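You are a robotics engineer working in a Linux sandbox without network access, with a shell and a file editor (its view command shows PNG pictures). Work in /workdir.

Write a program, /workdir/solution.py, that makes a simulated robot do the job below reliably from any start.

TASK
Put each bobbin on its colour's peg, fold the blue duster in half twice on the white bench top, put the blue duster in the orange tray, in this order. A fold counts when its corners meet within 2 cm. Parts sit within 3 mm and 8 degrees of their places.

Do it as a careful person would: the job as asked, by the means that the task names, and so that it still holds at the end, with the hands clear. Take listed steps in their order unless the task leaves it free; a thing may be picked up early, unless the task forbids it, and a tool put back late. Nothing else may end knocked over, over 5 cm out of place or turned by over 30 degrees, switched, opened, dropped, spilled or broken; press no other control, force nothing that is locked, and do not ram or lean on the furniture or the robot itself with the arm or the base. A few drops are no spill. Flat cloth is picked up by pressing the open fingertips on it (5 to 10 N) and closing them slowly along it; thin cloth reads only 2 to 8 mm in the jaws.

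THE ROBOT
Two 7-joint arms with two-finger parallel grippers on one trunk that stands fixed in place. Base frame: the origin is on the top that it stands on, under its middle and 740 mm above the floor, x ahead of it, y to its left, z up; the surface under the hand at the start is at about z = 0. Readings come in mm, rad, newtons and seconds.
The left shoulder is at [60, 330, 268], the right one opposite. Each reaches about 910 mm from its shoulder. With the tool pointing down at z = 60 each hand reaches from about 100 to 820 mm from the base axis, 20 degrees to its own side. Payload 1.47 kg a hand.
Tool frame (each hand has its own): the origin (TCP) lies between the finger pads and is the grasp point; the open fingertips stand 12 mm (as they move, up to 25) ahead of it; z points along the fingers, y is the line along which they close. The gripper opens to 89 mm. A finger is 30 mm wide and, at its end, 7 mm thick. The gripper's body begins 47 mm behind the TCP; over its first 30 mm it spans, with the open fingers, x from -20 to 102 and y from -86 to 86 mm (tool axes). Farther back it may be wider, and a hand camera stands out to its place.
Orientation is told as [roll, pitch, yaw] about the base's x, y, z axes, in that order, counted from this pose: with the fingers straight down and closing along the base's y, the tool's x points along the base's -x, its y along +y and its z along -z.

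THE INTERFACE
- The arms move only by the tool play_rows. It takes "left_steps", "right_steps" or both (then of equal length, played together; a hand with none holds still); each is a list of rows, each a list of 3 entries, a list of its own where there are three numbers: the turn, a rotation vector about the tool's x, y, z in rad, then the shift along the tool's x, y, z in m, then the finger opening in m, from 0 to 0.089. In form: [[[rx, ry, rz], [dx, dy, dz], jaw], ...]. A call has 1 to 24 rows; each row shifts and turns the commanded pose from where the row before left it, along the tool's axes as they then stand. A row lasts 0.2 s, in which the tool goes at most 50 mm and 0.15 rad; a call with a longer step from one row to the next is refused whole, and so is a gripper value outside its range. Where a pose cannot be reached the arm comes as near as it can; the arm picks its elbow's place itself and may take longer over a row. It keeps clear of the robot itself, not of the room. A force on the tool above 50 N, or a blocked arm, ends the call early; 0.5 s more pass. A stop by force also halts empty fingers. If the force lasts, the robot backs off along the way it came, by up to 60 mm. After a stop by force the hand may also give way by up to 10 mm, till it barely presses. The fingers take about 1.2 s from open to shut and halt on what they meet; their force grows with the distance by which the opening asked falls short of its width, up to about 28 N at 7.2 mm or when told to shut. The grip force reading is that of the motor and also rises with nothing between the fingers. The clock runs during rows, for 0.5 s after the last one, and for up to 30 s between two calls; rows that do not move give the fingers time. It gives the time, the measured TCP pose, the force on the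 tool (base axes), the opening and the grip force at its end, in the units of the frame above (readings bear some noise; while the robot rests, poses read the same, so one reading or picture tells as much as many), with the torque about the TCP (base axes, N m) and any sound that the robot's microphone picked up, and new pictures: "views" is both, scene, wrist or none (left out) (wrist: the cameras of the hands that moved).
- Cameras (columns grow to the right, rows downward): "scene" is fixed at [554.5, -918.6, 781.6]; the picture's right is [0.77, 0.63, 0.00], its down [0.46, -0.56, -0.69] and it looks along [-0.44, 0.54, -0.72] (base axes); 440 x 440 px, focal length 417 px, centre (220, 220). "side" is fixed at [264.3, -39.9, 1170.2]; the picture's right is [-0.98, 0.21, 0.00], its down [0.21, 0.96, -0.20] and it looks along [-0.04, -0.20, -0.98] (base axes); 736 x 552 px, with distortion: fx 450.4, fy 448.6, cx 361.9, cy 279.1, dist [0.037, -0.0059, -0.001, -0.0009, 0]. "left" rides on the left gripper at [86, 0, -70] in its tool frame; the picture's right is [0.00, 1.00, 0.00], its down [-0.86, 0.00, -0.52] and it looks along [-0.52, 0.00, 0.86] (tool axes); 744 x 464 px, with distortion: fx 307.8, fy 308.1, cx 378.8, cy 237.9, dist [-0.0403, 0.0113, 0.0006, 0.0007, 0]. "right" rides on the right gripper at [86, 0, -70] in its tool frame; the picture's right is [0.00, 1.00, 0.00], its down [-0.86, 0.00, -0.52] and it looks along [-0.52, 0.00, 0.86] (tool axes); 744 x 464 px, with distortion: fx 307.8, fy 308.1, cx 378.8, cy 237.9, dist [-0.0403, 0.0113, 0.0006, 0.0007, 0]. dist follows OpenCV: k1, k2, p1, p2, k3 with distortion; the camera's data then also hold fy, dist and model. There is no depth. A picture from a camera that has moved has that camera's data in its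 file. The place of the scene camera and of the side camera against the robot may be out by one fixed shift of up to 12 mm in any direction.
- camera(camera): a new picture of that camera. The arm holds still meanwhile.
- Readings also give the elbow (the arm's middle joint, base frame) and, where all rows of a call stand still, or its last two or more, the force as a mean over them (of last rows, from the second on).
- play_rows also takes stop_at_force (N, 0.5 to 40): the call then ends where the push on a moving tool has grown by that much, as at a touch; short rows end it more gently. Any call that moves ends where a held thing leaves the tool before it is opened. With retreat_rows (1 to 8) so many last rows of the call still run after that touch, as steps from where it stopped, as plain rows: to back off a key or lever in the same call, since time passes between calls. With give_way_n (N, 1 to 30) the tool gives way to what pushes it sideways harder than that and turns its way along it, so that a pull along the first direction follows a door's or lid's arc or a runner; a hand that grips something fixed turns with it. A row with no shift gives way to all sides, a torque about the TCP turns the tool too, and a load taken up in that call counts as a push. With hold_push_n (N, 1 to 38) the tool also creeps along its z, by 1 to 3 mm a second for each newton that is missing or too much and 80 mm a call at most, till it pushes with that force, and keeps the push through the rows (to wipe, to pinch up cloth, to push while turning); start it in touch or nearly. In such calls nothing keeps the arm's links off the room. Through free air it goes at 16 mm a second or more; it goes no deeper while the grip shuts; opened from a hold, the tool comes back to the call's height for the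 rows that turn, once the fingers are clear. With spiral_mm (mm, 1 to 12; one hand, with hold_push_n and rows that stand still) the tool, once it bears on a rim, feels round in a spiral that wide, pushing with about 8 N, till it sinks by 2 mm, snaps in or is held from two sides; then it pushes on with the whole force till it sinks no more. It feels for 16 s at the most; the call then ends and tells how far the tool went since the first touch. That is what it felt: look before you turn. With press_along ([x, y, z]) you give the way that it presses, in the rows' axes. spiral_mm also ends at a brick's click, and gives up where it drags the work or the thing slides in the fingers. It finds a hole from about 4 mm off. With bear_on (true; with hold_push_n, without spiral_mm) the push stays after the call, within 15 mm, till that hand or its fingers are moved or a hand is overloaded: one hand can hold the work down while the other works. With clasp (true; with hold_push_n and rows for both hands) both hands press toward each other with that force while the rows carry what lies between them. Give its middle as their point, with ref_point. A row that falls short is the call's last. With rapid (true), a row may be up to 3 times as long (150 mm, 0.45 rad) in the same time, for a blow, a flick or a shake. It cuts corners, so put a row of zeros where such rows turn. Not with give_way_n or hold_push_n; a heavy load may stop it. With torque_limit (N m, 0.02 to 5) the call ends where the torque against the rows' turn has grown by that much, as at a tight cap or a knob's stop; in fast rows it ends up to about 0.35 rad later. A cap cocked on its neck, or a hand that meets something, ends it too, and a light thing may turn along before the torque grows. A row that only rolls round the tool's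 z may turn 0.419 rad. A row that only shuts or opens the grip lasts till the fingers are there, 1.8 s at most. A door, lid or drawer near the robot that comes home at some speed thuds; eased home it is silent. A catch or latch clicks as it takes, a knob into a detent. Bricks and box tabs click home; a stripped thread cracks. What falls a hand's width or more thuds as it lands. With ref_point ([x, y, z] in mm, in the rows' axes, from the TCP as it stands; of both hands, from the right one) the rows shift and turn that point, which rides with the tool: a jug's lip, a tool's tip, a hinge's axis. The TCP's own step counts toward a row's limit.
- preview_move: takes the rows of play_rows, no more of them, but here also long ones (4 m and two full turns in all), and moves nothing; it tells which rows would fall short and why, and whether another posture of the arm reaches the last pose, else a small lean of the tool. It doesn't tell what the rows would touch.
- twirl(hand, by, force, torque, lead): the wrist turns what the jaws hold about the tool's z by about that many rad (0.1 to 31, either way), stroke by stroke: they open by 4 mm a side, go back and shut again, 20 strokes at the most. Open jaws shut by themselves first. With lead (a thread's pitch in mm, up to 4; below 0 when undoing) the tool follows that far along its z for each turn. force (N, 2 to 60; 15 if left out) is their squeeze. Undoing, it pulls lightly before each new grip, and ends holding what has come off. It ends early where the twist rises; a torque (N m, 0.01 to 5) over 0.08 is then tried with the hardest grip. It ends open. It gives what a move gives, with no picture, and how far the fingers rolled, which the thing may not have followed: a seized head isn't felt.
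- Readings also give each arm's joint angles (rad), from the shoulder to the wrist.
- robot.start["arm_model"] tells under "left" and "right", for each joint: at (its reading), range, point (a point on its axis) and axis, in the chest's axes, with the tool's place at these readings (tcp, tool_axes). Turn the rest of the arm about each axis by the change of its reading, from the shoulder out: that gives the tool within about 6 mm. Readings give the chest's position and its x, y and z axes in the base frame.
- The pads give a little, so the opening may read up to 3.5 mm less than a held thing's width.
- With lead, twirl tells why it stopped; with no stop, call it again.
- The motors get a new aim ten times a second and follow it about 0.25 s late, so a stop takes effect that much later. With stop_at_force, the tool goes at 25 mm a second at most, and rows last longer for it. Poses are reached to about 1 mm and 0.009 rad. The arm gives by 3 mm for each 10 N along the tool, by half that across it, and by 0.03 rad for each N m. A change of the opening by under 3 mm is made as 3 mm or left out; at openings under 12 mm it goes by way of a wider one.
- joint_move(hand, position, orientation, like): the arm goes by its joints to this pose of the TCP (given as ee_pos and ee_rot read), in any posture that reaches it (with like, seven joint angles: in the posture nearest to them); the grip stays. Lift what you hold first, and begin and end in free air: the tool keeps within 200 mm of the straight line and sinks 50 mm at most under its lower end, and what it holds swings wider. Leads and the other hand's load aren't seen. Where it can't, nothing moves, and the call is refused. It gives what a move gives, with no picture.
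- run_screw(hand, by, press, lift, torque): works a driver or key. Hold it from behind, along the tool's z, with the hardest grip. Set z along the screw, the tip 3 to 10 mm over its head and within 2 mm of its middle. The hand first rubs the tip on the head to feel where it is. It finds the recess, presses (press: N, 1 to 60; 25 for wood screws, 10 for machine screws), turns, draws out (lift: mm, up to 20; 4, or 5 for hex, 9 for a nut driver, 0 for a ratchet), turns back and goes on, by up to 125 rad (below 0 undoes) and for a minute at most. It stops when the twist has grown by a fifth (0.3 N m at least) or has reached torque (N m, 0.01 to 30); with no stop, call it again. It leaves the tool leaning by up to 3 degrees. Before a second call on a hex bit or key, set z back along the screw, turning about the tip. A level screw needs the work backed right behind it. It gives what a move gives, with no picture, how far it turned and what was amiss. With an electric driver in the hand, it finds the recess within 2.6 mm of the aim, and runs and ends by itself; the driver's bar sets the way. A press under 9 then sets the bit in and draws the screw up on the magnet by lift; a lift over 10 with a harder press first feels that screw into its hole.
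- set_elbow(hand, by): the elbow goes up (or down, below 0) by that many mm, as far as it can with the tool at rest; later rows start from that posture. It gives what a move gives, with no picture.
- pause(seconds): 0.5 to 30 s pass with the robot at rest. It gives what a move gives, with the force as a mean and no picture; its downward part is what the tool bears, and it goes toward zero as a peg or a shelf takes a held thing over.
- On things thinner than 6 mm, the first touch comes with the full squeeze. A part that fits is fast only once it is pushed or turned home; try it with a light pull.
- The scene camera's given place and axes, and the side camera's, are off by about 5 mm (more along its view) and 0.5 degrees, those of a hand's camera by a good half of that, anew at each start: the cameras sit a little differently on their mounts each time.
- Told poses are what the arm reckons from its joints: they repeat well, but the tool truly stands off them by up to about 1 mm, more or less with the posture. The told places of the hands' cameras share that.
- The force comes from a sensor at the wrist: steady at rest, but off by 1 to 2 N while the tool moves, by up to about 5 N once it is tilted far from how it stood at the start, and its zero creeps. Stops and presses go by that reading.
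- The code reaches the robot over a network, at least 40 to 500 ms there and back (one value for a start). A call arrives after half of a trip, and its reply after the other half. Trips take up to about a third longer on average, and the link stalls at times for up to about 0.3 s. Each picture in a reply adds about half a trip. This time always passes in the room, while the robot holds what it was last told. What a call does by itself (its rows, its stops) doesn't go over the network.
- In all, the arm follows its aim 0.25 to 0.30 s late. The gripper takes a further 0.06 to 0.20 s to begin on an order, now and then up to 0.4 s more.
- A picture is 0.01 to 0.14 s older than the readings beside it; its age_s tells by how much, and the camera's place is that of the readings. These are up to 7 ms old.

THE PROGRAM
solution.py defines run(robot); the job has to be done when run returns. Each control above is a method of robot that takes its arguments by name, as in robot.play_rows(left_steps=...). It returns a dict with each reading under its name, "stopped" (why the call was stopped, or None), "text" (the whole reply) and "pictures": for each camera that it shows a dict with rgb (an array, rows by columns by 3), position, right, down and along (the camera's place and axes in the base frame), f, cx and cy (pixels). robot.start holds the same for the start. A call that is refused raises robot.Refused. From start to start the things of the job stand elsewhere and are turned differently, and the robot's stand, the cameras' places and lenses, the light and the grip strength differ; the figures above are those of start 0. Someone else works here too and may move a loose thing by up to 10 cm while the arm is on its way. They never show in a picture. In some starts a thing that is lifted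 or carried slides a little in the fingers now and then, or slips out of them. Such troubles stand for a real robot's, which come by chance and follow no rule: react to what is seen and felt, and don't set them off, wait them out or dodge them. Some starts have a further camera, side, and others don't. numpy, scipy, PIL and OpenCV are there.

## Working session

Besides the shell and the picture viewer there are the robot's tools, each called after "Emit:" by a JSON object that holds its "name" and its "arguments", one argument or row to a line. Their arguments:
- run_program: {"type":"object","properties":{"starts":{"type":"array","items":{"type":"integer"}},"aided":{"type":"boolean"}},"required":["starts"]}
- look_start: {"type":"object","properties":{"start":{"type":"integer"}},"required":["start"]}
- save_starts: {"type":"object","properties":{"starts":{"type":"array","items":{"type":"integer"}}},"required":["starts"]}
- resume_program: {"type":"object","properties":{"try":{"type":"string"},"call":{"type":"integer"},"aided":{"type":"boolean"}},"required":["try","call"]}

Start 0 reads:
clock: 0.0
left_ee_pos: [462.0, -32.8, 273.2]
left_ee_rot: [0.0, 0.0, 0.0]
left_contact_force: [0.0, 0.0, 0.0]
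left_wrist_torque: [0.0, 0.0, 0.0]
left_finger_gap: 88.8
left_gripper_force: 0.1
left_joint angles: [0.592, 0.222, 0.162, 1.639, -0.037, 1.285, -2.381]
left_elbow: [151.1, 258.9, 542.0]
right_ee_pos: [68.7, -730.4, 334.0]
right_ee_rot: [0.0, 0.0, 0.002]
right_contact_force: [0.0, 0.0, 0.0]
right_wrist_torque: [0.0, 0.0, 0.0]
right_finger_gap: 88.8
right_gripper_force: 0.0
right_joint angles: [-1.52, -0.265, -0.024, 2.012, -0.005, 1.396, 1.597]
right_elbow: [57.0, -304.0, 564.9]
chest position: [-0.1, 0.0, 268.0]
chest axes: [[1.0, -0.0002, 0.0], [0.0002, 1.0, 0.0], [0.0, 0.0, 1.0]]
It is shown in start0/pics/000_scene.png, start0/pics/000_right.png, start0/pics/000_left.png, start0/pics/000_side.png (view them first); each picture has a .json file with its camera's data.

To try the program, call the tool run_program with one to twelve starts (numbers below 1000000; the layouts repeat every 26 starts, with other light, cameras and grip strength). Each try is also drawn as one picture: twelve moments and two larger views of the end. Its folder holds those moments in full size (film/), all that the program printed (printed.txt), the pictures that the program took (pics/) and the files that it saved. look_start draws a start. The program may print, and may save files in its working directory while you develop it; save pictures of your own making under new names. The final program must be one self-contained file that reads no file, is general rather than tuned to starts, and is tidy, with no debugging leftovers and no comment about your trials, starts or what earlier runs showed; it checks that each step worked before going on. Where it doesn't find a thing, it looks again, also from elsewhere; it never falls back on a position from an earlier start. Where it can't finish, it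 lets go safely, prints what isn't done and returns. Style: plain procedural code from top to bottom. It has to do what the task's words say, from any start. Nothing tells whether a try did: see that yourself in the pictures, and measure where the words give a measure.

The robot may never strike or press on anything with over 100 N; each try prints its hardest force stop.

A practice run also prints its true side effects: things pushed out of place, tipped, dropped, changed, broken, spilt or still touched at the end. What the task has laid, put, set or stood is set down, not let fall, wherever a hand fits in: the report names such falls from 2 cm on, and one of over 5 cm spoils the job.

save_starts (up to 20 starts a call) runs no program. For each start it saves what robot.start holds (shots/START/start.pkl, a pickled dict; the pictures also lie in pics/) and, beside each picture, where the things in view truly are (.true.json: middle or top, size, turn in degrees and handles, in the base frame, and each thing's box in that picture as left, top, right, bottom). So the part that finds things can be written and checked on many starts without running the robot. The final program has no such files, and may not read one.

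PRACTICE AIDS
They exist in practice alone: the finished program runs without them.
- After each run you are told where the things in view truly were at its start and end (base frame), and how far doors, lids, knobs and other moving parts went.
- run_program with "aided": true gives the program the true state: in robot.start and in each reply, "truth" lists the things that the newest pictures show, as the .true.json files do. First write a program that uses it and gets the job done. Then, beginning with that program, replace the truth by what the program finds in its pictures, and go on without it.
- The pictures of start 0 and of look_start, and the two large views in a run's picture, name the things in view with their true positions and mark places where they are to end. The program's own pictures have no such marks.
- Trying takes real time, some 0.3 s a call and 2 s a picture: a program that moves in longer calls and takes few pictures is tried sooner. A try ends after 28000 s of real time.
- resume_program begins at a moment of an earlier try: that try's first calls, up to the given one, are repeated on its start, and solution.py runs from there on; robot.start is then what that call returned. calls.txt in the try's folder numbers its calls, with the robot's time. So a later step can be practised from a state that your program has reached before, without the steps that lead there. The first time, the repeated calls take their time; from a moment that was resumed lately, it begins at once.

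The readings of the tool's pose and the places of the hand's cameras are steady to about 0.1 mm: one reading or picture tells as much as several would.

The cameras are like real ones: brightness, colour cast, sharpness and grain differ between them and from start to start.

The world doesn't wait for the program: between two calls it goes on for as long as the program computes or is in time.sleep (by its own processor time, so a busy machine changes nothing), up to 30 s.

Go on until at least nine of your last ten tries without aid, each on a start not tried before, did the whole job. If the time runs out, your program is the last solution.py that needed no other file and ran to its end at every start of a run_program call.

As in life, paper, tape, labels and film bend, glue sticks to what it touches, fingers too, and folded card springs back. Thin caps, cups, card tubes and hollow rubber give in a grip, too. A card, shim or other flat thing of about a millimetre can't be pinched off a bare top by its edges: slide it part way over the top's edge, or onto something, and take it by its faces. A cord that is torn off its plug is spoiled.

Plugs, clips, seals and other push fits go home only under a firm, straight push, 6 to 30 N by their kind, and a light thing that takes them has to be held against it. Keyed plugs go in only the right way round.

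```bash
cd /workdir; ls -laR . | head -60; for f in start0/pics/*.json; do echo $f; cat $f; echo; done; nproc; free -g; python3 -V
```

```text
.:
total 16
drwxr-xr-x  4 agent agent 4096 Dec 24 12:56 .
drwxr-xr-x 22 root  root  4096 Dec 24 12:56 ..
drwxr-xr-x  2 agent agent 4096 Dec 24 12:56 pics
drwxr-xr-x  3 agent agent 4096 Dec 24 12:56 start0

./pics:
total 8
drwxr-xr-x 2 agent agent 4096 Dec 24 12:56 .
drwxr-xr-x 4 agent agent 4096 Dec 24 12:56 ..

./start0:
total 12
drwxr-xr-x 3 agent agent 4096 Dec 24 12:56 .
drwxr-xr-x 4 agent agent 4096 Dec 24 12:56 ..
drwxr-xr-x 2 agent agent 4096 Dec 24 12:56 pics

./start0/pics:
total 1472
drwxr-xr-x 2 agent agent   4096 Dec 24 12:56 .
drwxr-xr-x 3 agent agent   4096 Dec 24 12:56 ..
-rw-r--r-- 1 agent agent    269 Jan  1  1970 000_left.json
-rw-r--r-- 1 agent agent 307546 Jan  1  1970 000_left.png
-rw-r--r-- 1 agent agent    271 Jan  1  1970 000_right.json
-rw-r--r-- 1 agent agent 427747 Jan  1  1970 000_right.png
-rw-r--r-- 1 agent agent    193 Jan  1  1970 000_scene.json
-rw-r--r-- 1 agent agent 262667 Jan  1  1970 000_scene.png
-rw-r--r-- 1 agent agent    273 Jan  1  1970 000_side.json
-rw-r--r-- 1 agent agent 471935 Jan  1  1970 000_side.png
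start0/pics/000_left.json
{"position": [375.8, -33.8, 344.2], "right": [-0.0001, 1.0, 0.0007], "down": [0.8554, -0.0004, 0.518], "along": [0.518, 0.0006, -0.8554], "f": 307.8, "cx": 378.8, "cy": 237.9, "fy": 308.1, "dist": [-0.0403, 0.0113, 0.0006, 0.0007, 0], "model": "radial", "age_s": 0.046}
start0/pics/000_right.json
{"position": [-16.5, -730.4, 403.8], "right": [-0.0009, 1.0, 0.0011], "down": [0.8553, 0.0002, 0.5182], "along": [0.5182, 0.0013, -0.8553], "f": 307.8, "cx": 378.8, "cy": 237.9, "fy": 308.1, "dist": [-0.0403, 0.0113, 0.0006, 0.0007, 0], "model": "radial", "age_s": 0.045}
start0/pics/000_scene.json
{"position": [554.5, -918.6, 781.6], "right": [0.7748, 0.6323, 0.0], "down": [0.4557, -0.5584, -0.6931], "along": [-0.4382, 0.537, -0.7208], "f": 417.0, "cx": 220.0, "cy": 220.0, "age_s": 0.03}
start0/pics/000_side.json
{"position": [264.3, -39.9, 1170.2], "right": [-0.9766, 0.2149, 0.0], "down": [0.2104, 0.9563, -0.2032], "along": [-0.0437, -0.1985, -0.9791], "f": 450.4, "cx": 361.9, "cy": 279.1, "fy": 448.6, "dist": [0.037, -0.0059, -0.001, -0.0009, 0], "model": "radial", "age_s": 0.05}
2
               total        used        free      shared  buff/cache   available
Mem:               3           0           3           0           0           3
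Swap:              0           0           0
Python 3.13.15
```

View /workdir/start0/pics/000_scene.png

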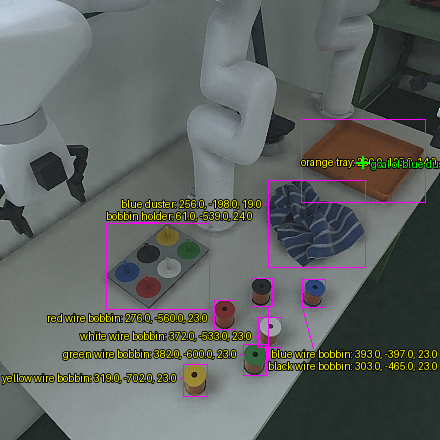

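View /workdir/start0/pics/000_side.png

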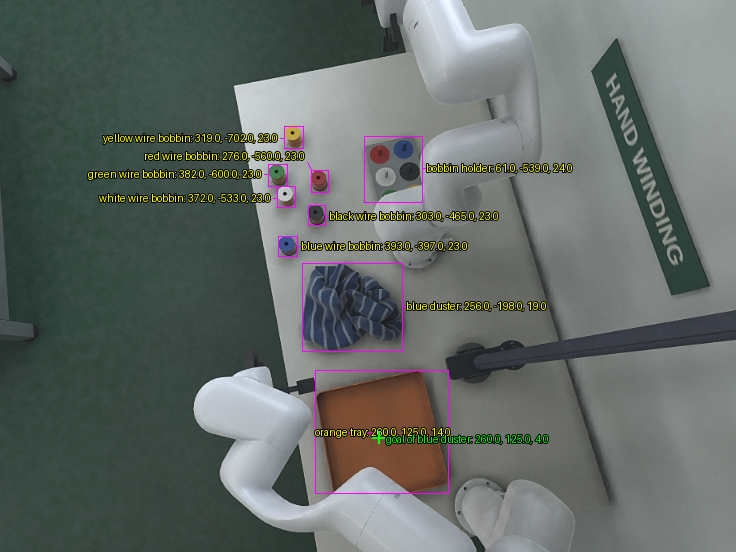

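View /workdir/start0/pics/000_left.png

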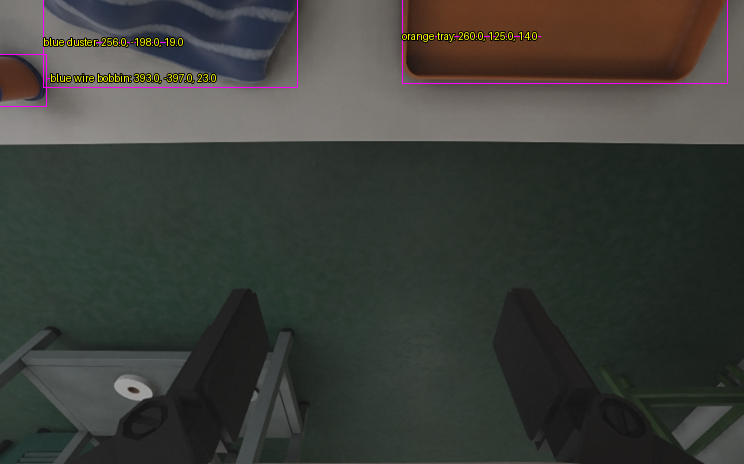

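View /workdir/start0/pics/000_right.png

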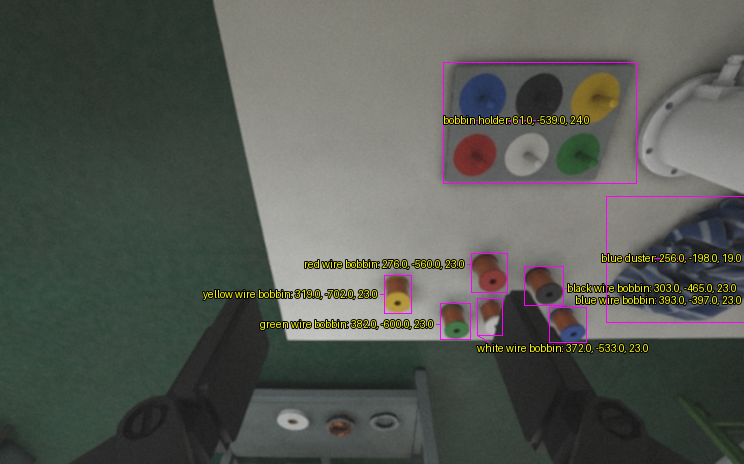

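Emit:
{"name": "save_starts", "arguments": {
  "starts": [0,1,2,3,4,5,6,7,8,9,10,11,12,13,14,15,16,17,18,19]
}}

```text
shots/0: start.pkl, pics/000_scene.true.json, pics/000_right.true.json, pics/000_left.true.json, pics/000_side.true.json
shots/1: start.pkl, pics/000_scene.true.json, pics/000_right.true.json, pics/000_left.true.json, pics/000_side.true.json
shots/2: start.pkl, pics/000_scene.true.json, pics/000_right.true.json, pics/000_left.true.json, pics/000_side.true.json
shots/3: start.pkl, pics/000_scene.true.json, pics/000_right.true.json, pics/000_left.true.json, pics/000_side.true.json
shots/4: start.pkl, pics/000_scene.true.json, pics/000_right.true.json, pics/000_left.true.json, pics/000_side.true.json
shots/5: start.pkl, pics/000_scene.true.json, pics/000_right.true.json, pics/000_left.true.json, pics/000_side.true.json
shots/6: start.pkl, pics/000_scene.true.json, pics/000_right.true.json, pics/000_left.true.json, pics/000_side.true.json
shots/7: start.pkl, pics/000_scene.true.json, pics/000_right.true.json, pics/000_left.true.json, pics/000_side.true.json
shots/8: start.pkl, pics/000_scene.true.json, pics/000_right.true.json, pics/000_left.true.json, pics/000_side.true.json
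shots/9: start.pkl, pics/000_scene.true.json, pics/000_right.true.json, pics/000_left.true.json, pics/000_side.true.json
shots/10: start.pkl, pics/000_scene.true.json, pics/000_right.true.json, pics/000_left.true.json, pics/000_side.true.json
shots/11: start.pkl, pics/000_scene.true.json, pics/000_right.true.json, pics/000_left.true.json, pics/000_side.true.json
shots/12: start.pkl, pics/000_scene.true.json, pics/000_right.true.json, pics/000_left.true.json, pics/000_side.true.json
shots/13: start.pkl, pics/000_scene.true.json, pics/000_right.true.json, pics/000_left.true.json, pics/000_side.true.json
shots/14: start.pkl, pics/000_scene.true.json, pics/000_right.true.json, pics/000_left.true.json, pics/000_side.true.json
shots/15: start.pkl, pics/000_scene.true.json, pics/000_right.true.json, pics/000_left.true.json, pics/000_side.true.json
shots/16: start.pkl, pics/000_scene.true.json, pics/000_right.true.json, pics/000_left.true.json, pics/000_side.true.json
shots/17: start.pkl, pics/000_scene.true.json, pics/000_right.true.json, pics/000_left.true.json, pics/000_side.true.json
shots/18: start.pkl, pics/000_scene.true.json, pics/000_right.true.json, pics/000_left.true.json, pics/000_side.true.json
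shots/19: start.pkl, pics/000_scene.true.json, pics/000_right.true.json, pics/000_left.true.json, pics/000_side.true.json
```

```bash
cd /workdir; ls -R shots | head -50; for f in shots/0/pics/*.true.json; do echo $f; cat $f; echo; done; pip list 2>/dev/null; which gcc g++ cc
```

```text
shots:
0
1
10
11
12
13
14
15
16
17
18
19
2
3
4
5
6
7
8
9

shots/0:
pics
start.pkl

shots/0/pics:
000_left.json
000_left.png
000_left.true.json
000_right.json
000_right.png
000_right.true.json
000_scene.json
000_scene.png
000_scene.true.json
000_side.json
000_side.png
000_side.true.json

shots/1:
pics
start.pkl

shots/1/pics:
000_left.json
000_left.png
000_left.true.json
000_right.json
000_right.png
shots/0/pics/000_left.true.json
{"time_s": 0.0, "things": [{"name": "bobbin holder", "centre": [61.0, -539.0, 24.0], "size": [208.0, 140.0, 48.0], "yaw": 91.0, "tilt": 0, "foot_top_z": [0.0, 48.0]}, {"name": "red wire bobbin", "centre": [276.0, -560.0, 23.0], "size": [41.0, 41.0, 46.0], "yaw": 75.0, "tilt": 0, "foot_top_z": [0.0, 46.0]}, {"name": "white wire bobbin", "centre": [372.0, -533.0, 23.0], "size": [41.0, 41.0, 46.0], "yaw": -3.0, "tilt": 0, "foot_top_z": [0.0, 46.0]}, {"name": "green wire bobbin", "centre": [382.0, -600.0, 23.0], "size": [41.0, 41.0, 46.0], "yaw": 54.0, "tilt": 0, "foot_top_z": [0.0, 46.0]}, {"name": "blue wire bobbin", "centre": [393.0, -397.0, 23.0], "size": [41.0, 41.0, 46.0], "yaw": 12.0, "tilt": 0, "foot_top_z": [0.0, 46.0], "box": [-5, 54, 46, 106]}, {"name": "black wire bobbin", "centre": [303.0, -465.0, 23.0], "size": [41.0, 41.0, 46.0], "yaw": -161.0, "tilt": 0, "foot_top_z": [0.0, 46.0]}, {"name": "yellow wire bobbin", "centre": [319.0, -702.0, 23.0], "size": [41.0, 41.0, 46.0], "yaw": 135.0, "tilt": 0, "foot_top_z": [0.0, 46.0]}, {"name": "blue duster",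 "centre": [256.0, -198.0, 19.0], "corners": [[396.0, -144.0, 5.0], [158.0, -104.0, 9.0], [164.0, -228.0, 1.0], [335.0, -334.0, 1.0]], "top_z": 62.0, "own_corners": [[223.0, -225.0, 1.0], [145.0, -143.0, 1.0], [313.0, -187.0, 1.0], [335.0, -334.0, 1.0]], "lies_open": 0.29, "box": [43, -4, 297, 87]}, {"name": "white bench top", "top": [110.0, -260.0, 0.0], "size": [1280.0, 680.0], "yaw": 90.0}, {"name": "cloth tray", "top": [260.0, 125.0, 4.0], "size": [266.0, 266.0], "yaw": 90.0}, {"name": "orange tray", "centre": [260.0, 125.0, 14.0], "size": [272.0, 272.0, 28.0], "yaw": 90.0, "tilt": 0, "foot_top_z": [0.0, 28.0], "box": [402, -5, 727, 83]}]}
shots/0/pics/000_right.true.json
{"time_s": 0.0, "things": [{"name": "bobbin holder", "centre": [61.0, -539.0, 24.0], "size": [208.0, 140.0, 48.0], "yaw": 91.0, "tilt": 0, "foot_top_z": [0.0, 48.0], "box": [443, 62, 636, 183]}, {"name": "red wire bobbin", "centre": [276.0, -560.0, 23.0], "size": [41.0, 41.0, 46.0], "yaw": 75.0, "tilt": 0, "foot_top_z": [0.0, 46.0], "box": [471, 253, 507, 292]}, {"name": "white wire bobbin", "centre": [372.0, -533.0, 23.0], "size": [41.0, 41.0, 46.0], "yaw": -3.0, "tilt": 0, "foot_top_z": [0.0, 46.0], "box": [477, 298, 502, 335]}, {"name": "green wire bobbin", "centre": [382.0, -600.0, 23.0], "size": [41.0, 41.0, 46.0], "yaw": 54.0, "tilt": 0, "foot_top_z": [0.0, 46.0], "box": [440, 303, 470, 339]}, {"name": "blue wire bobbin", "centre": [393.0, -397.0, 23.0], "size": [41.0, 41.0, 46.0], "yaw": 12.0, "tilt": 0, "foot_top_z": [0.0, 46.0], "box": [549, 307, 586, 342]}, {"name": "black wire bobbin", "centre": [303.0, -465.0, 23.0], "size": [41.0, 41.0, 46.0], "yaw": -161.0, "tilt": 0, "foot_top_z": [0.0, 46.0], "box": [524, 266, 563, 305]}, {"name": "yellow wire bobbin", "centre": [319.0, -702.0, 23.0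], "size": [41.0, 41.0, 46.0], "yaw": 135.0, "tilt": 0, "foot_top_z": [0.0, 46.0], "box": [384, 275, 411, 313]}, {"name": "blue duster", "centre": [256.0, -198.0, 19.0], "corners": [[396.0, -144.0, 5.0], [158.0, -104.0, 9.0], [164.0, -228.0, 1.0], [335.0, -334.0, 1.0]], "top_z": 62.0, "own_corners": [[223.0, -225.0, 1.0], [145.0, -143.0, 1.0], [313.0, -187.0, 1.0], [335.0, -334.0, 1.0]], "lies_open": 0.29, "box": [606, 196, 765, 322]}, {"name": "white bench top", "top": [110.0, -260.0, 0.0], "size": [1280.0, 680.0], "yaw": 90.0}, {"name": "cloth tray", "top": [260.0, 125.0, 4.0], "size": [266.0, 266.0], "yaw": 90.0}, {"name": "orange tray", "centre": [260.0, 125.0, 14.0], "size": [272.0, 272.0, 28.0], "yaw": 90.0, "tilt": 0, "foot_top_z": [0.0, 28.0]}]}
shots/0/pics/000_scene.true.json
{"time_s": 0.0, "things": [{"name": "bobbin holder", "centre": [61.0, -539.0, 24.0], "size": [208.0, 140.0, 48.0], "yaw": 91.0, "tilt": 0, "foot_top_z": [0.0, 48.0], "box": [106, 223, 209, 309]}, {"name": "red wire bobbin", "centre": [276.0, -560.0, 23.0], "size": [41.0, 41.0, 46.0], "yaw": 75.0, "tilt": 0, "foot_top_z": [0.0, 46.0], "box": [214, 300, 235, 329]}, {"name": "white wire bobbin", "centre": [372.0, -533.0, 23.0], "size": [41.0, 41.0, 46.0], "yaw": -3.0, "tilt": 0, "foot_top_z": [0.0, 46.0], "box": [258, 317, 281, 347]}, {"name": "green wire bobbin", "centre": [382.0, -600.0, 23.0], "size": [41.0, 41.0, 46.0], "yaw": 54.0, "tilt": 0, "foot_top_z": [0.0, 46.0], "box": [243, 344, 266, 375]}, {"name": "blue wire bobbin", "centre": [393.0, -397.0, 23.0], "size": [41.0, 41.0, 46.0], "yaw": 12.0, "tilt": 0, "foot_top_z": [0.0, 46.0], "box": [302, 279, 325, 307]}, {"name": "black wire bobbin", "centre": [303.0, -465.0, 23.0], "size": [41.0, 41.0, 46.0], "yaw": -161.0, "tilt": 0, "foot_top_z":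 [0.0, 46.0], "box": [251, 278, 272, 306]}, {"name": "yellow wire bobbin", "centre": [319.0, -702.0, 23.0], "size": [41.0, 41.0, 46.0], "yaw": 135.0, "tilt": 0, "foot_top_z": [0.0, 46.0], "box": [183, 364, 207, 396]}, {"name": "blue duster", "centre": [256.0, -198.0, 19.0], "corners": [[396.0, -144.0, 5.0], [158.0, -104.0, 9.0], [164.0, -228.0, 1.0], [335.0, -334.0, 1.0]], "top_z": 62.0, "own_corners": [[223.0, -225.0, 1.0], [145.0, -143.0, 1.0], [313.0, -187.0, 1.0], [335.0, -334.0, 1.0]], "lies_open": 0.29, "box": [268, 180, 365, 267]}, {"name": "white bench top", "top": [110.0, -260.0, 0.0], "size": [1280.0, 680.0], "yaw": 90.0}, {"name": "cloth tray", "top": [260.0, 125.0, 4.0], "size": [266.0, 266.0], "yaw": 90.0}, {"name": "orange tray", "centre": [260.0, 125.0, 14.0], "size": [272.0, 272.0, 28.0], "yaw": 90.0, "tilt": 0, "foot_top_z": [0.0, 28.0], "box": [301, 119, 425, 202]}]}
shots/0/pics/000_side.true.json
{"time_s": 0.0, "things": [{"name": "bobbin holder", "centre": [61.0, -539.0, 24.0], "size": [208.0, 140.0, 48.0], "yaw": 91.0, "tilt": 0, "foot_top_z": [0.0, 48.0], "box": [364, 136, 422, 202]}, {"name": "red wire bobbin", "centre": [276.0, -560.0, 23.0], "size": [41.0, 41.0, 46.0], "yaw": 75.0, "tilt": 0, "foot_top_z": [0.0, 46.0], "box": [311, 170, 328, 192]}, {"name": "white wire bobbin", "centre": [372.0, -533.0, 23.0], "size": [41.0, 41.0, 46.0], "yaw": -3.0, "tilt": 0, "foot_top_z": [0.0, 46.0], "box": [277, 186, 295, 207]}, {"name": "green wire bobbin", "centre": [382.0, -600.0, 23.0], "size": [41.0, 41.0, 46.0], "yaw": 54.0, "tilt": 0, "foot_top_z": [0.0, 46.0], "box": [268, 164, 287, 186]}, {"name": "blue wire bobbin", "centre": [393.0, -397.0, 23.0], "size": [41.0, 41.0, 46.0], "yaw": 12.0, "tilt": 0, "foot_top_z": [0.0, 46.0], "box": [278, 236, 297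, 256]}, {"name": "black wire bobbin", "centre": [303.0, -465.0, 23.0], "size": [41.0, 41.0, 46.0], "yaw": -161.0, "tilt": 0, "foot_top_z": [0.0, 46.0], "box": [308, 205, 325, 225]}, {"name": "yellow wire bobbin", "centre": [319.0, -702.0, 23.0], "size": [41.0, 41.0, 46.0], "yaw": 135.0, "tilt": 0, "foot_top_z": [0.0, 46.0], "box": [284, 126, 303, 148]}, {"name": "blue duster", "centre": [256.0, -198.0, 19.0], "corners": [[396.0, -144.0, 5.0], [158.0, -104.0, 9.0], [164.0, -228.0, 1.0], [335.0, -334.0, 1.0]], "top_z": 62.0, "own_corners": [[223.0, -225.0, 1.0], [145.0, -143.0, 1.0], [313.0, -187.0, 1.0], [335.0, -334.0, 1.0]], "lies_open": 0.29, "box": [302, 263, 402, 351]}, {"name": "white bench top", "top": [110.0, -260.0, 0.0], "size": [1280.0, 680.0], "yaw": 90.0}, {"name": "cloth tray", "top": [260.0, 125.0, 4.0], "size": [266.0, 266.0], "yaw": 90.0}, {"name": "orange tray", "centre": [260.0, 125.0, 14.0], "size": [272.0, 272.0, 28.0], "yaw": 90.0, "tilt": 0, "foot_top_z": [0.0, 28.0], "box": [315, 370, 448, 493]}]}which: no gcc in (/usr/local/sbin:/usr/local/bin:/usr/sbin:/usr/bin:/sbin:/bin)
which: no g++ in (/usr/local/sbin:/usr/local/bin:/usr/sbin:/usr/bin:/sbin:/bin)
which: no cc in (/usr/local/sbin:/usr/local/bin:/usr/sbin:/usr/bin:/sbin:/bin)
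```

Emit:
{"name": "save_starts", "arguments": {
  "starts": [20,21,22,23,24,25,26,27,28,29,30,31,32,33,34,35,36,37,38,39]
}}

```text
shots/20: start.pkl, pics/000_scene.true.json, pics/000_right.true.json, pics/000_left.true.json, pics/000_side.true.json
shots/21: start.pkl, pics/000_scene.true.json, pics/000_right.true.json, pics/000_left.true.json, pics/000_side.true.json
shots/22: start.pkl, pics/000_scene.true.json, pics/000_right.true.json, pics/000_left.true.json, pics/000_side.true.json
shots/23: start.pkl, pics/000_scene.true.json, pics/000_right.true.json, pics/000_left.true.json, pics/000_side.true.json
shots/24: start.pkl, pics/000_scene.true.json, pics/000_right.true.json, pics/000_left.true.json, pics/000_side.true.json
shots/25: start.pkl, pics/000_scene.true.json, pics/000_right.true.json, pics/000_left.true.json, pics/000_side.true.json
shots/26: start.pkl, pics/000_scene.true.json, pics/000_right.true.json, pics/000_left.true.json, pics/000_side.true.json
shots/27: start.pkl, pics/000_scene.true.json, pics/000_right.true.json, pics/000_left.true.json, pics/000_side.true.json
shots/28: start.pkl, pics/000_scene.true.json, pics/000_right.true.json, pics/000_left.true.json, pics/000_side.true.json
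shots/29: start.pkl, pics/000_scene.true.json, pics/000_right.true.json, pics/000_left.true.json, pics/000_side.true.json
shots/30: start.pkl, pics/000_scene.true.json, pics/000_right.true.json, pics/000_left.true.json, pics/000_side.true.json
shots/31: start.pkl, pics/000_scene.true.json, pics/000_right.true.json, pics/000_left.true.json, pics/000_side.true.json
shots/32: start.pkl, pics/000_scene.true.json, pics/000_right.true.json, pics/000_left.true.json, pics/000_side.true.json
shots/33: start.pkl, pics/000_scene.true.json, pics/000_right.true.json, pics/000_left.true.json, pics/000_side.true.json
shots/34: start.pkl, pics/000_scene.true.json, pics/000_right.true.json, pics/000_left.true.json, pics/000_side.true.json
shots/35: start.pkl, pics/000_scene.true.json, pics/000_right.true.json, pics/000_left.true.json, pics/000_side.true.json
shots/36: start.pkl, pics/000_scene.true.json, pics/000_right.true.json, pics/000_left.true.json, pics/000_side.true.json
shots/37: start.pkl, pics/000_scene.true.json, pics/000_right.true.json, pics/000_left.true.json, pics/000_side.true.json
shots/38: start.pkl, pics/000_scene.true.json, pics/000_right.true.json, pics/000_left.true.json, pics/000_side.true.json
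shots/39: start.pkl, pics/000_scene.true.json, pics/000_right.true.json, pics/000_left.true.json, pics/000_side.true.json
```

```bash
cd /workdir; python3 -c "
import pickle,json,glob,os
import numpy as np
s=pickle.load(open('shots/0/start.pkl','rb'))
for k,v in s.items():
    if k!='pictures': print(k,v)
print({k:(v.shape if hasattr(v,'shape') else v) for k,v in s['pictures']['left'].items()})
for i in range(40):
    s=pickle.load(open(f'shots/{i}/start.pkl','rb'))
    T={}
    for f in glob.glob(f'shots/{i}/pics/*.true.json'):
        for t in json.load(open(f))['things']: T[t['name']]=t
    print(i,list(s['pictures']),s['left_ee_pos'],s['right_ee_pos'],s['chest position'], 'scene',s['pictures']['scene']['position'])
    for n,t in T.items():
        t.pop('box',None)
        if 'wire' in n: print('     ',n,t['centre'],t['size'],t['tilt'])
        elif n!='cloth tray': print('     ',t)
" > overview.txt; head -120 overview.txt; python3 -c "
import sys,pkgutil; print([m.name for m in pkgutil.iter_modules() if 'site' in str(m.module_finder)])"
```

```text
stopped None
text clock: 0.0
left_ee_pos: [462.0, -32.8, 273.2]
left_ee_rot: [0.0, 0.0, 0.0]
left_contact_force: [0.0, 0.0, 0.0]
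left_wrist_torque: [0.0, 0.0, 0.0]
left_finger_gap: 88.8
left_gripper_force: 0.1
left_joint angles: [0.592, 0.222, 0.162, 1.639, -0.037, 1.285, -2.381]
left_elbow: [151.1, 258.9, 542.0]
right_ee_pos: [68.7, -730.4, 334.0]
right_ee_rot: [0.0, 0.0, 0.002]
right_contact_force: [0.0, 0.0, 0.0]
right_wrist_torque: [0.0, 0.0, 0.0]
right_finger_gap: 88.8
right_gripper_force: 0.0
right_joint angles: [-1.52, -0.265, -0.024, 2.012, -0.005, 1.396, 1.597]
right_elbow: [57.0, -304.0, 564.9]
chest position: [-0.1, 0.0, 268.0]
chest axes: [[1.0, -0.0002, 0.0], [0.0002, 1.0, 0.0], [0.0, 0.0, 1.0]]
clock 0.0
left_ee_pos [462.0, -32.8, 273.2]
left_ee_rot [0.0, 0.0, 0.0]
left_contact_force [0.0, 0.0, 0.0]
left_wrist_torque [0.0, 0.0, 0.0]
left_finger_gap 88.8
left_gripper_force 0.1
left_joint angles [0.592, 0.222, 0.162, 1.639, -0.037, 1.285, -2.381]
left_elbow [151.1, 258.9, 542.0]
right_ee_pos [68.7, -730.4, 334.0]
right_ee_rot [0.0, 0.0, 0.002]
right_contact_force [0.0, 0.0, 0.0]
right_wrist_torque [0.0, 0.0, 0.0]
right_finger_gap 88.8
right_gripper_force 0.0
right_joint angles [-1.52, -0.265, -0.024, 2.012, -0.005, 1.396, 1.597]
right_elbow [57.0, -304.0, 564.9]
chest position [-0.1, 0.0, 268.0]
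chest axes [[1.0, -0.0002, 0.0], [0.0002, 1.0, 0.0], [0.0, 0.0, 1.0]]
arm_model {'left': {'at': [0.59097, 0.22148, 0.16232, 1.63834, -0.03718, 1.28456, -2.3815], 'range': [[-3.05433, 3.05433], [-2.02458, 2.05949], [-3.05433, 3.05433], [-0.05236, 3.15905], [-3.05433, 3.05433], [-1.65806, 3.10669], [-3.05433, 3.05433]], 'point': [[60.0, 330.0, 0.0], [60.0, 330.0, 0.0], [113.4, 294.1, 285.9], [150.7, 258.9, 274.5], [406.7, 19.6, 252.2], [406.7, 19.6, 252.2], [461.8, -32.7, 155.2]], 'axis': [[0.0, 0.0, -1.0], [0.5572, 0.8304, 0.0], [-0.1824, 0.1224, -0.9756], [0.6808, 0.7317, -0.0355], [-0.6955, 0.6608, 0.2822], [0.6888, 0.7249, 0.0002], [-0.0002, 0.0, 1.0]], 'slides': [False, False, False, False, False, False, False], 'tcp': [461.9, -32.7, 5.4], 'tool_axes': [[-1.0, -0.0003, -0.0002], [-0.0003, 1.0, 0.0], [0.0002, 0.0, -1.0]]}, 'right': {'at': [-1.52001, -0.26529, -0.02478, 2.01202, -0.00611, 1.39557, 1.5975], 'range': [[-3.05433, 3.05433], [-2.02458, 2.05949], [-3.05433, 3.05433], [-0.05236, 3.15905], [-3.05433, 3.05433], [-1.65806, 3.10669], [-3.05433, 3.05433]], 'point': [[60.0, -330.0, 0.0], [60.0, -330.0, 0.0], [56.1, -253.3, 282.8], [57.4, -303.9, 296.5], [66.7, -654.6, 312.9], [66.7, -654.6, 312.9], [68.9, -730.5, 215.8]], 'axis': [[0.0, 0.0, 1.0], [0.9987, 0.0508, 0.0], [-0.0133, 0.2618, 0.965], [0.9996, 0.0269, 0.0065], [0.0276, -0.9842, -0.1751], [0.9996, 0.028, 0.0005], [0.0005, 0.0008, -1.0]], 'slides': [False, False, False, False, False, False, False], 'tcp': [69.0, -730.4, 66.0], 'tool_axes': [[-1.0, -0.0013, -0.0005], [-0.0013, 1.0, 0.0008], [0.0005, 0.0008, -1.0]]}}
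{'position': (3,), 'right': (3,), 'down': (3,), 'along': (3,), 'f': 307.8, 'cx': 378.8, 'cy': 237.9, 'fy': 308.1, 'dist': (5,), 'model': 'radial', 'age_s': 0.046, 'rgb': (464, 744, 3)}
0 ['scene', 'right', 'left', 'side'] [462.0, -32.8, 273.2] [68.7, -730.4, 334.0] [-0.1, 0.0, 268.0] scene [ 554.5 -918.6  781.6]
      {'name': 'bobbin holder', 'centre': [61.0, -539.0, 24.0], 'size': [208.0, 140.0, 48.0], 'yaw': 91.0, 'tilt': 0, 'foot_top_z': [0.0, 48.0]}
      red wire bobbin [276.0, -560.0, 23.0] [41.0, 41.0, 46.0] 0
      white wire bobbin [372.0, -533.0, 23.0] [41.0, 41.0, 46.0] 0
      green wire bobbin [382.0, -600.0, 23.0] [41.0, 41.0, 46.0] 0
      blue wire bobbin [393.0, -397.0, 23.0] [41.0, 41.0, 46.0] 0
      black wire bobbin [303.0, -465.0, 23.0] [41.0, 41.0, 46.0] 0
      yellow wire bobbin [319.0, -702.0, 23.0] [41.0, 41.0, 46.0] 0
      {'name': 'blue duster', 'centre': [256.0, -198.0, 19.0], 'corners': [[396.0, -144.0, 5.0], [158.0, -104.0, 9.0], [164.0, -228.0, 1.0], [335.0, -334.0, 1.0]], 'top_z': 62.0, 'own_corners': [[223.0, -225.0, 1.0], [145.0, -143.0, 1.0], [313.0, -187.0, 1.0], [335.0, -334.0, 1.0]], 'lies_open': 0.29}
      {'name': 'white bench top', 'top': [110.0, -260.0, 0.0], 'size': [1280.0, 680.0], 'yaw': 90.0}
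      {'name': 'orange tray', 'centre': [260.0, 125.0, 14.0], 'size': [272.0, 272.0, 28.0], 'yaw': 90.0, 'tilt': 0, 'foot_top_z': [0.0, 28.0]}
1 ['scene', 'right', 'left', 'side'] [495.2, -18.1, 261.1] [68.6, -730.4, 285.9] [0.1, 0.0, 267.9] scene [970.8  28.6 843.5]
      {'name': 'bobbin holder', 'centre': [31.0, -593.0, 24.0], 'size': [208.0, 140.0, 48.0], 'yaw': 45.0, 'tilt': 0, 'foot_top_z': [0.0, 48.0]}
      red wire bobbin [203.0, -560.0, 23.0] [41.0, 41.0, 46.0] 0
      white wire bobbin [184.0, -381.0, 23.0] [41.0, 41.0, 46.0] 0
      green wire bobbin [378.0, -744.0, 23.0] [41.0, 41.0, 46.0] 0
      blue wire bobbin [373.0, -549.0, 23.0] [41.0, 41.0, 46.0] 0
      black wire bobbin [344.0, -464.0, 23.0] [41.0, 41.0, 46.0] 0
      yellow wire bobbin [255.0, -734.0, 23.0] [41.0, 41.0, 46.0] 0
      {'name': 'blue duster', 'centre': [262.0, -216.0, 19.0], 'corners': [[399.0, -344.0, 1.0], [396.0, -155.0, 13.0], [151.0, -129.0, 20.0], [201.0, -285.0, 20.0]], 'top_z': 63.0, 'own_corners': [[246.0, -262.0, 1.0], [156.0, -185.0, 1.0], [327.0, -204.0, 1.0], [399.0, -344.0, 1.0]], 'lies_open': 0.29}
      {'name': 'white bench top', 'top': [110.0, -260.0, 0.0], 'size': [1280.0, 680.0], 'yaw': 90.0}
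      {'name': 'orange tray', 'centre': [260.0, 125.0, 14.0], 'size': [272.0, 272.0, 28.0], 'yaw': 90.0, 'tilt': 0, 'foot_top_z': [0.0, 28.0]}
2 ['scene', 'right', 'left', 'side'] [389.3, -43.1, 300.8] [68.4, -730.6, 282.1] [-0.0, 0.1, 268.1] scene [ 630.7 -747.3  972.8]
      {'name': 'bobbin holder', 'centre': [42.0, -574.0, 24.0], 'size': [208.0, 140.0, 48.0], 'yaw': 119.0, 'tilt': 0, 'foot_top_z': [0.0, 48.0]}
      red wire bobbin [241.0, -597.0, 23.0] [41.0, 41.0, 46.0] 0
      white wire bobbin [372.0, -545.0, 23.0] [41.0, 41.0, 46.0] 0
      green wire bobbin [269.0, -446.0, 23.0] [41.0, 41.0, 46.0] 0
      blue wire bobbin [381.0, -632.0, 23.0] [41.0, 41.0, 46.0] 0
      black wire bobbin [321.0, -782.0, 23.0] [41.0, 41.0, 46.0] 0
      yellow wire bobbin [404.0, -472.0, 23.0] [41.0, 41.0, 46.0] 0
      {'name': 'blue duster', 'centre': [264.0, -238.0, 22.0], 'corners': [[360.0, -164.0, 28.0], [172.0, -152.0, 8.0], [186.0, -279.0, 1.0], [337.0, -379.0, 1.0]], 'top_z': 85.0, 'own_corners': [[248.0, -260.0, 1.0], [156.0, -190.0, 1.0], [355.0, -242.0, 6.0], [337.0, -379.0, 1.0]], 'lies_open': 0.21}
      {'name': 'white bench top', 'top': [110.0, -260.0, 0.0], 'size': [1280.0, 680.0], 'yaw': 90.0}
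      {'name': 'orange tray', 'centre': [260.0, 125.0, 14.0], 'size': [272.0, 272.0, 28.0], 'yaw': 90.0, 'tilt': 0, 'foot_top_z': [0.0, 28.0]}
3 ['scene', 'right', 'left', 'side'] [387.1, -60.2, 289.2] [68.0, -730.5, 314.2] [-0.0, 0.1, 267.9] scene [ 403.1 -966.   845.9]
      {'name': 'bobbin holder', 'centre': [25.0, -517.0, 24.0], 'size': [208.0, 140.0, 48.0], 'yaw': 52.0, 'tilt': 0, 'foot_top_z': [0.0, 48.0]}
      red wire bobbin [247.0, -567.0, 23.0] [41.0, 41.0, 46.0] 0
      white wire bobbin [378.0, -569.0, 23.0] [41.0, 41.0, 46.0] 0
      green wire bobbin [387.0, -497.0, 23.0] [41.0, 41.0, 46.0] 0
      blue wire bobbin [331.0, -741.0, 23.0] [41.0, 41.0, 46.0] 0
      black wire bobbin [280.0, -463.0, 23.0] [41.0, 41.0, 46.0] 0
      yellow wire bobbin [339.0, -669.0, 23.0] [41.0, 41.0, 46.0] 0
      {'name': 'blue duster', 'centre': [302.0, -249.0, 20.0], 'corners': [[438.0, -202.0, 13.0], [196.0, -162.0, 13.0], [216.0, -278.0, 1.0], [389.0, -383.0, 1.0]], 'top_z': 61.0, 'own_corners': [[279.0, -280.0, 1.0], [196.0, -205.0, 1.0], [386.0, -241.0, 1.0], [389.0, -383.0, 1.0]], 'lies_open': 0.25}
      {'name': 'white bench top', 'top': [110.0, -260.0, 0.0], 'size': [1280.0, 680.0], 'yaw': 90.0}
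      {'name': 'orange tray', 'centre': [260.0, 125.0, 14.0], 'size': [272.0, 272.0, 28.0], 'yaw': 90.0, 'tilt': 0, 'foot_top_z': [0.0, 28.0]}
4 ['scene', 'right', 'left', 'side'] [524.5, -19.6, 270.0] [68.5, -730.1, 346.7] [-0.1, 0.0, 268.1] scene [ 527.5 -752.3 1018.7]
      {'name': 'bobbin holder', 'centre': [160.0, -516.0, 24.0], 'size': [208.0, 140.0, 48.0], 'yaw': -129.0, 'tilt': 0, 'foot_top_z': [0.0, 48.0]}
      red wire bobbin [328.0, -571.0, 23.0] [41.0, 41.0, 46.0] 0
      white wire bobbin [347.0, -631.0, 23.0] [41.0, 41.0, 46.0] 0
      green wire bobbin [414.0, -568.0, 23.0] [41.0, 41.0, 46.0] 0
      blue wire bobbin [273.0, -268.0, 23.0] [41.0, 41.0, 46.0] 0
      black wire bobbin [392.0, -347.0, 23.0] [41.0, 41.0, 46.0] 0
      yellow wire bobbin [460.0, -298.0, 23.0] [41.0, 41.0, 46.0] 0
      {'name': 'blue duster', 'centre': [353.0, -66.0, 20.0], 'corners': [[497.0, -9.0, 10.0], [237.0, -3.0, 27.0], [264.0, -118.0, 20.0], [414.0, -201.0, 5.0]], 'top_z': 74.0, 'own_corners': [[337.0, -98.0, 1.0], [237.0, -42.0, 1.0], [439.0, -57.0, 1.0], [414.0, -201.0, 5.0]], 'lies_open': 0.24}
      {'name': 'white bench top', 'top': [160.0, -110.0, 0.0], 'size': [1280.0, 680.0], 'yaw': 90.0}
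5 ['scene', 'right', 'left', 'side'] [461.9, -20.4, 342.3] [67.8, -730.6, 308.6] [0.3, 0.1, 267.9] scene [ 482.6 -994.4  738.9]
      {'name': 'bobbin holder', 'centre': [126.0, -522.0, 24.0], 'size': [208.0, 140.0, 48.0], 'yaw': -145.0, 'tilt': 0, 'foot_top_z': [0.0, 48.0]}
      red wire bobbin [301.0, -405.0, 23.0] [41.0, 41.0, 46.0] 0
      white wire bobbin [376.0, -380.0, 23.0] [41.0, 41.0, 46.0] 0
      green wire bobbin [445.0, -443.0, 23.0] [41.0, 41.0, 46.0] 0
      blue wire bobbin [459.0, -559.0, 23.0] [41.0, 41.0, 46.0] 0
      black wire bobbin [307.0, -549.0, 23.0] [41.0, 41.0, 46.0] 0
      yellow wire bobbin [311.0, -623.0, 23.0] [41.0, 41.0, 46.0] 0
      {'name': 'blue duster', 'centre': [319.0, -166.0, 20.0], 'corners': [[446.0, -95.0, 9.0], [212.0, -94.0, 20.0], [208.0, -168.0, 3.0], [393.0, -298.0, 1.0]], 'top_z': 64.0, 'own_corners': [[309.0, -204.0, 1.0], [209.0, -157.0, 3.0], [372.0, -148.0, 1.0], [393.0, -298.0, 1.0]], 'lies_open': 0.27}
      {'name': 'white bench top', 'top': [160.0, -210.0, 0.0], 'size': [1280.0, 680.0], 'yaw': 90.0}
      {'name': 'orange tray', 'centre': [310.0, 175.0, 14.0], 'size': [272.0, 272.0, 28.0], 'yaw': 90.0, 'tilt': 0, 'foot_top_z': [0.0, 28.0]}
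6 ['scene', 'right', 'left', 'side'] [388.1, -52.0, 335.9] [68.5, -730.1, 275.6] [0.1, 0.0, 268.0] scene [ 571.  -872.6  795.3]
      {'name': 'bobbin holder', 'centre': [65.0, -575.0, 24.0], 'size': [208.0, 140.0, 48.0], 'yaw': -81.0, 'tilt': 0, 'foot_top_z': [0.0, 48.0]}
      red wire bobbin [318.0, -352.0, 23.0] [41.0, 41.0, 46.0] 0
      white wire bobbin [199.0, -453.0, 23.0] [41.0, 41.0, 46.0] 0
      green wire bobbin [412.0, -632.0, 23.0] [41.0, 41.0, 46.0] 0
      blue wire bobbin [197.0, -535.0, 23.0] [41.0, 41.0, 46.0] 0
      black wire bobbin [240.0, -322.0, 23.0] [41.0, 41.0, 46.0] 0
      yellow wire bobbin [413.0, -450.0, 23.0] [41.0, 41.0, 46.0] 0
      {'name': 'blue duster', 'centre': [370.0, -168.0, 22.0], 'corners': [[466.0, -98.0, 19.0], [282.0, -73.0, 38.0], [316.0, -234.0, 1.0], [444.0, -288.0, 1.0]], 'top_z': 72.0, 'own_corners': [[358.0, -209.0, 1.0], [272.0, -123.0, 1.0], [432.0, -167.0, 1.0], [373.0, -247.0, 14.0]], 'lies_open': 0.21}
      {'name': 'white bench top', 'top': [160.0, -210.0, 0.0], 'size': [1280.0, 680.0], 'yaw': 90.0}
      {'name': 'orange tray', 'centre': [310.0, 175.0, 14.0], 'size': [272.0, 272.0, 28.0], 'yaw': 90.0, 'tilt': 0, 'foot_top_z': [0.0, 28.0]}
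7 ['scene', 'right', 'left', 'side'] [454.6, -86.9, 292.9] [68.3, -730.7, 313.6] [0.1, -0.1, 268.1] scene [ 841.  -247.  1004.8]
      {'name': 'bobbin holder', 'centre': [89.0, -621.0, 24.0], 'size': [208.0, 140.0, 48.0], 'yaw': -140.0, 'tilt': 0, 'foot_top_z': [0.0, 48.0]}
      red wire bobbin [269.0, -486.0, 23.0] [41.0, 41.0, 46.0] 0
['OpenGL', 'PIL', 'absl', 'etils', 'fsspec', 'glfw', 'importlib_resources', 'mujoco', 'numpy', 'scipy', 'typing_extensions', 'zipp']
```

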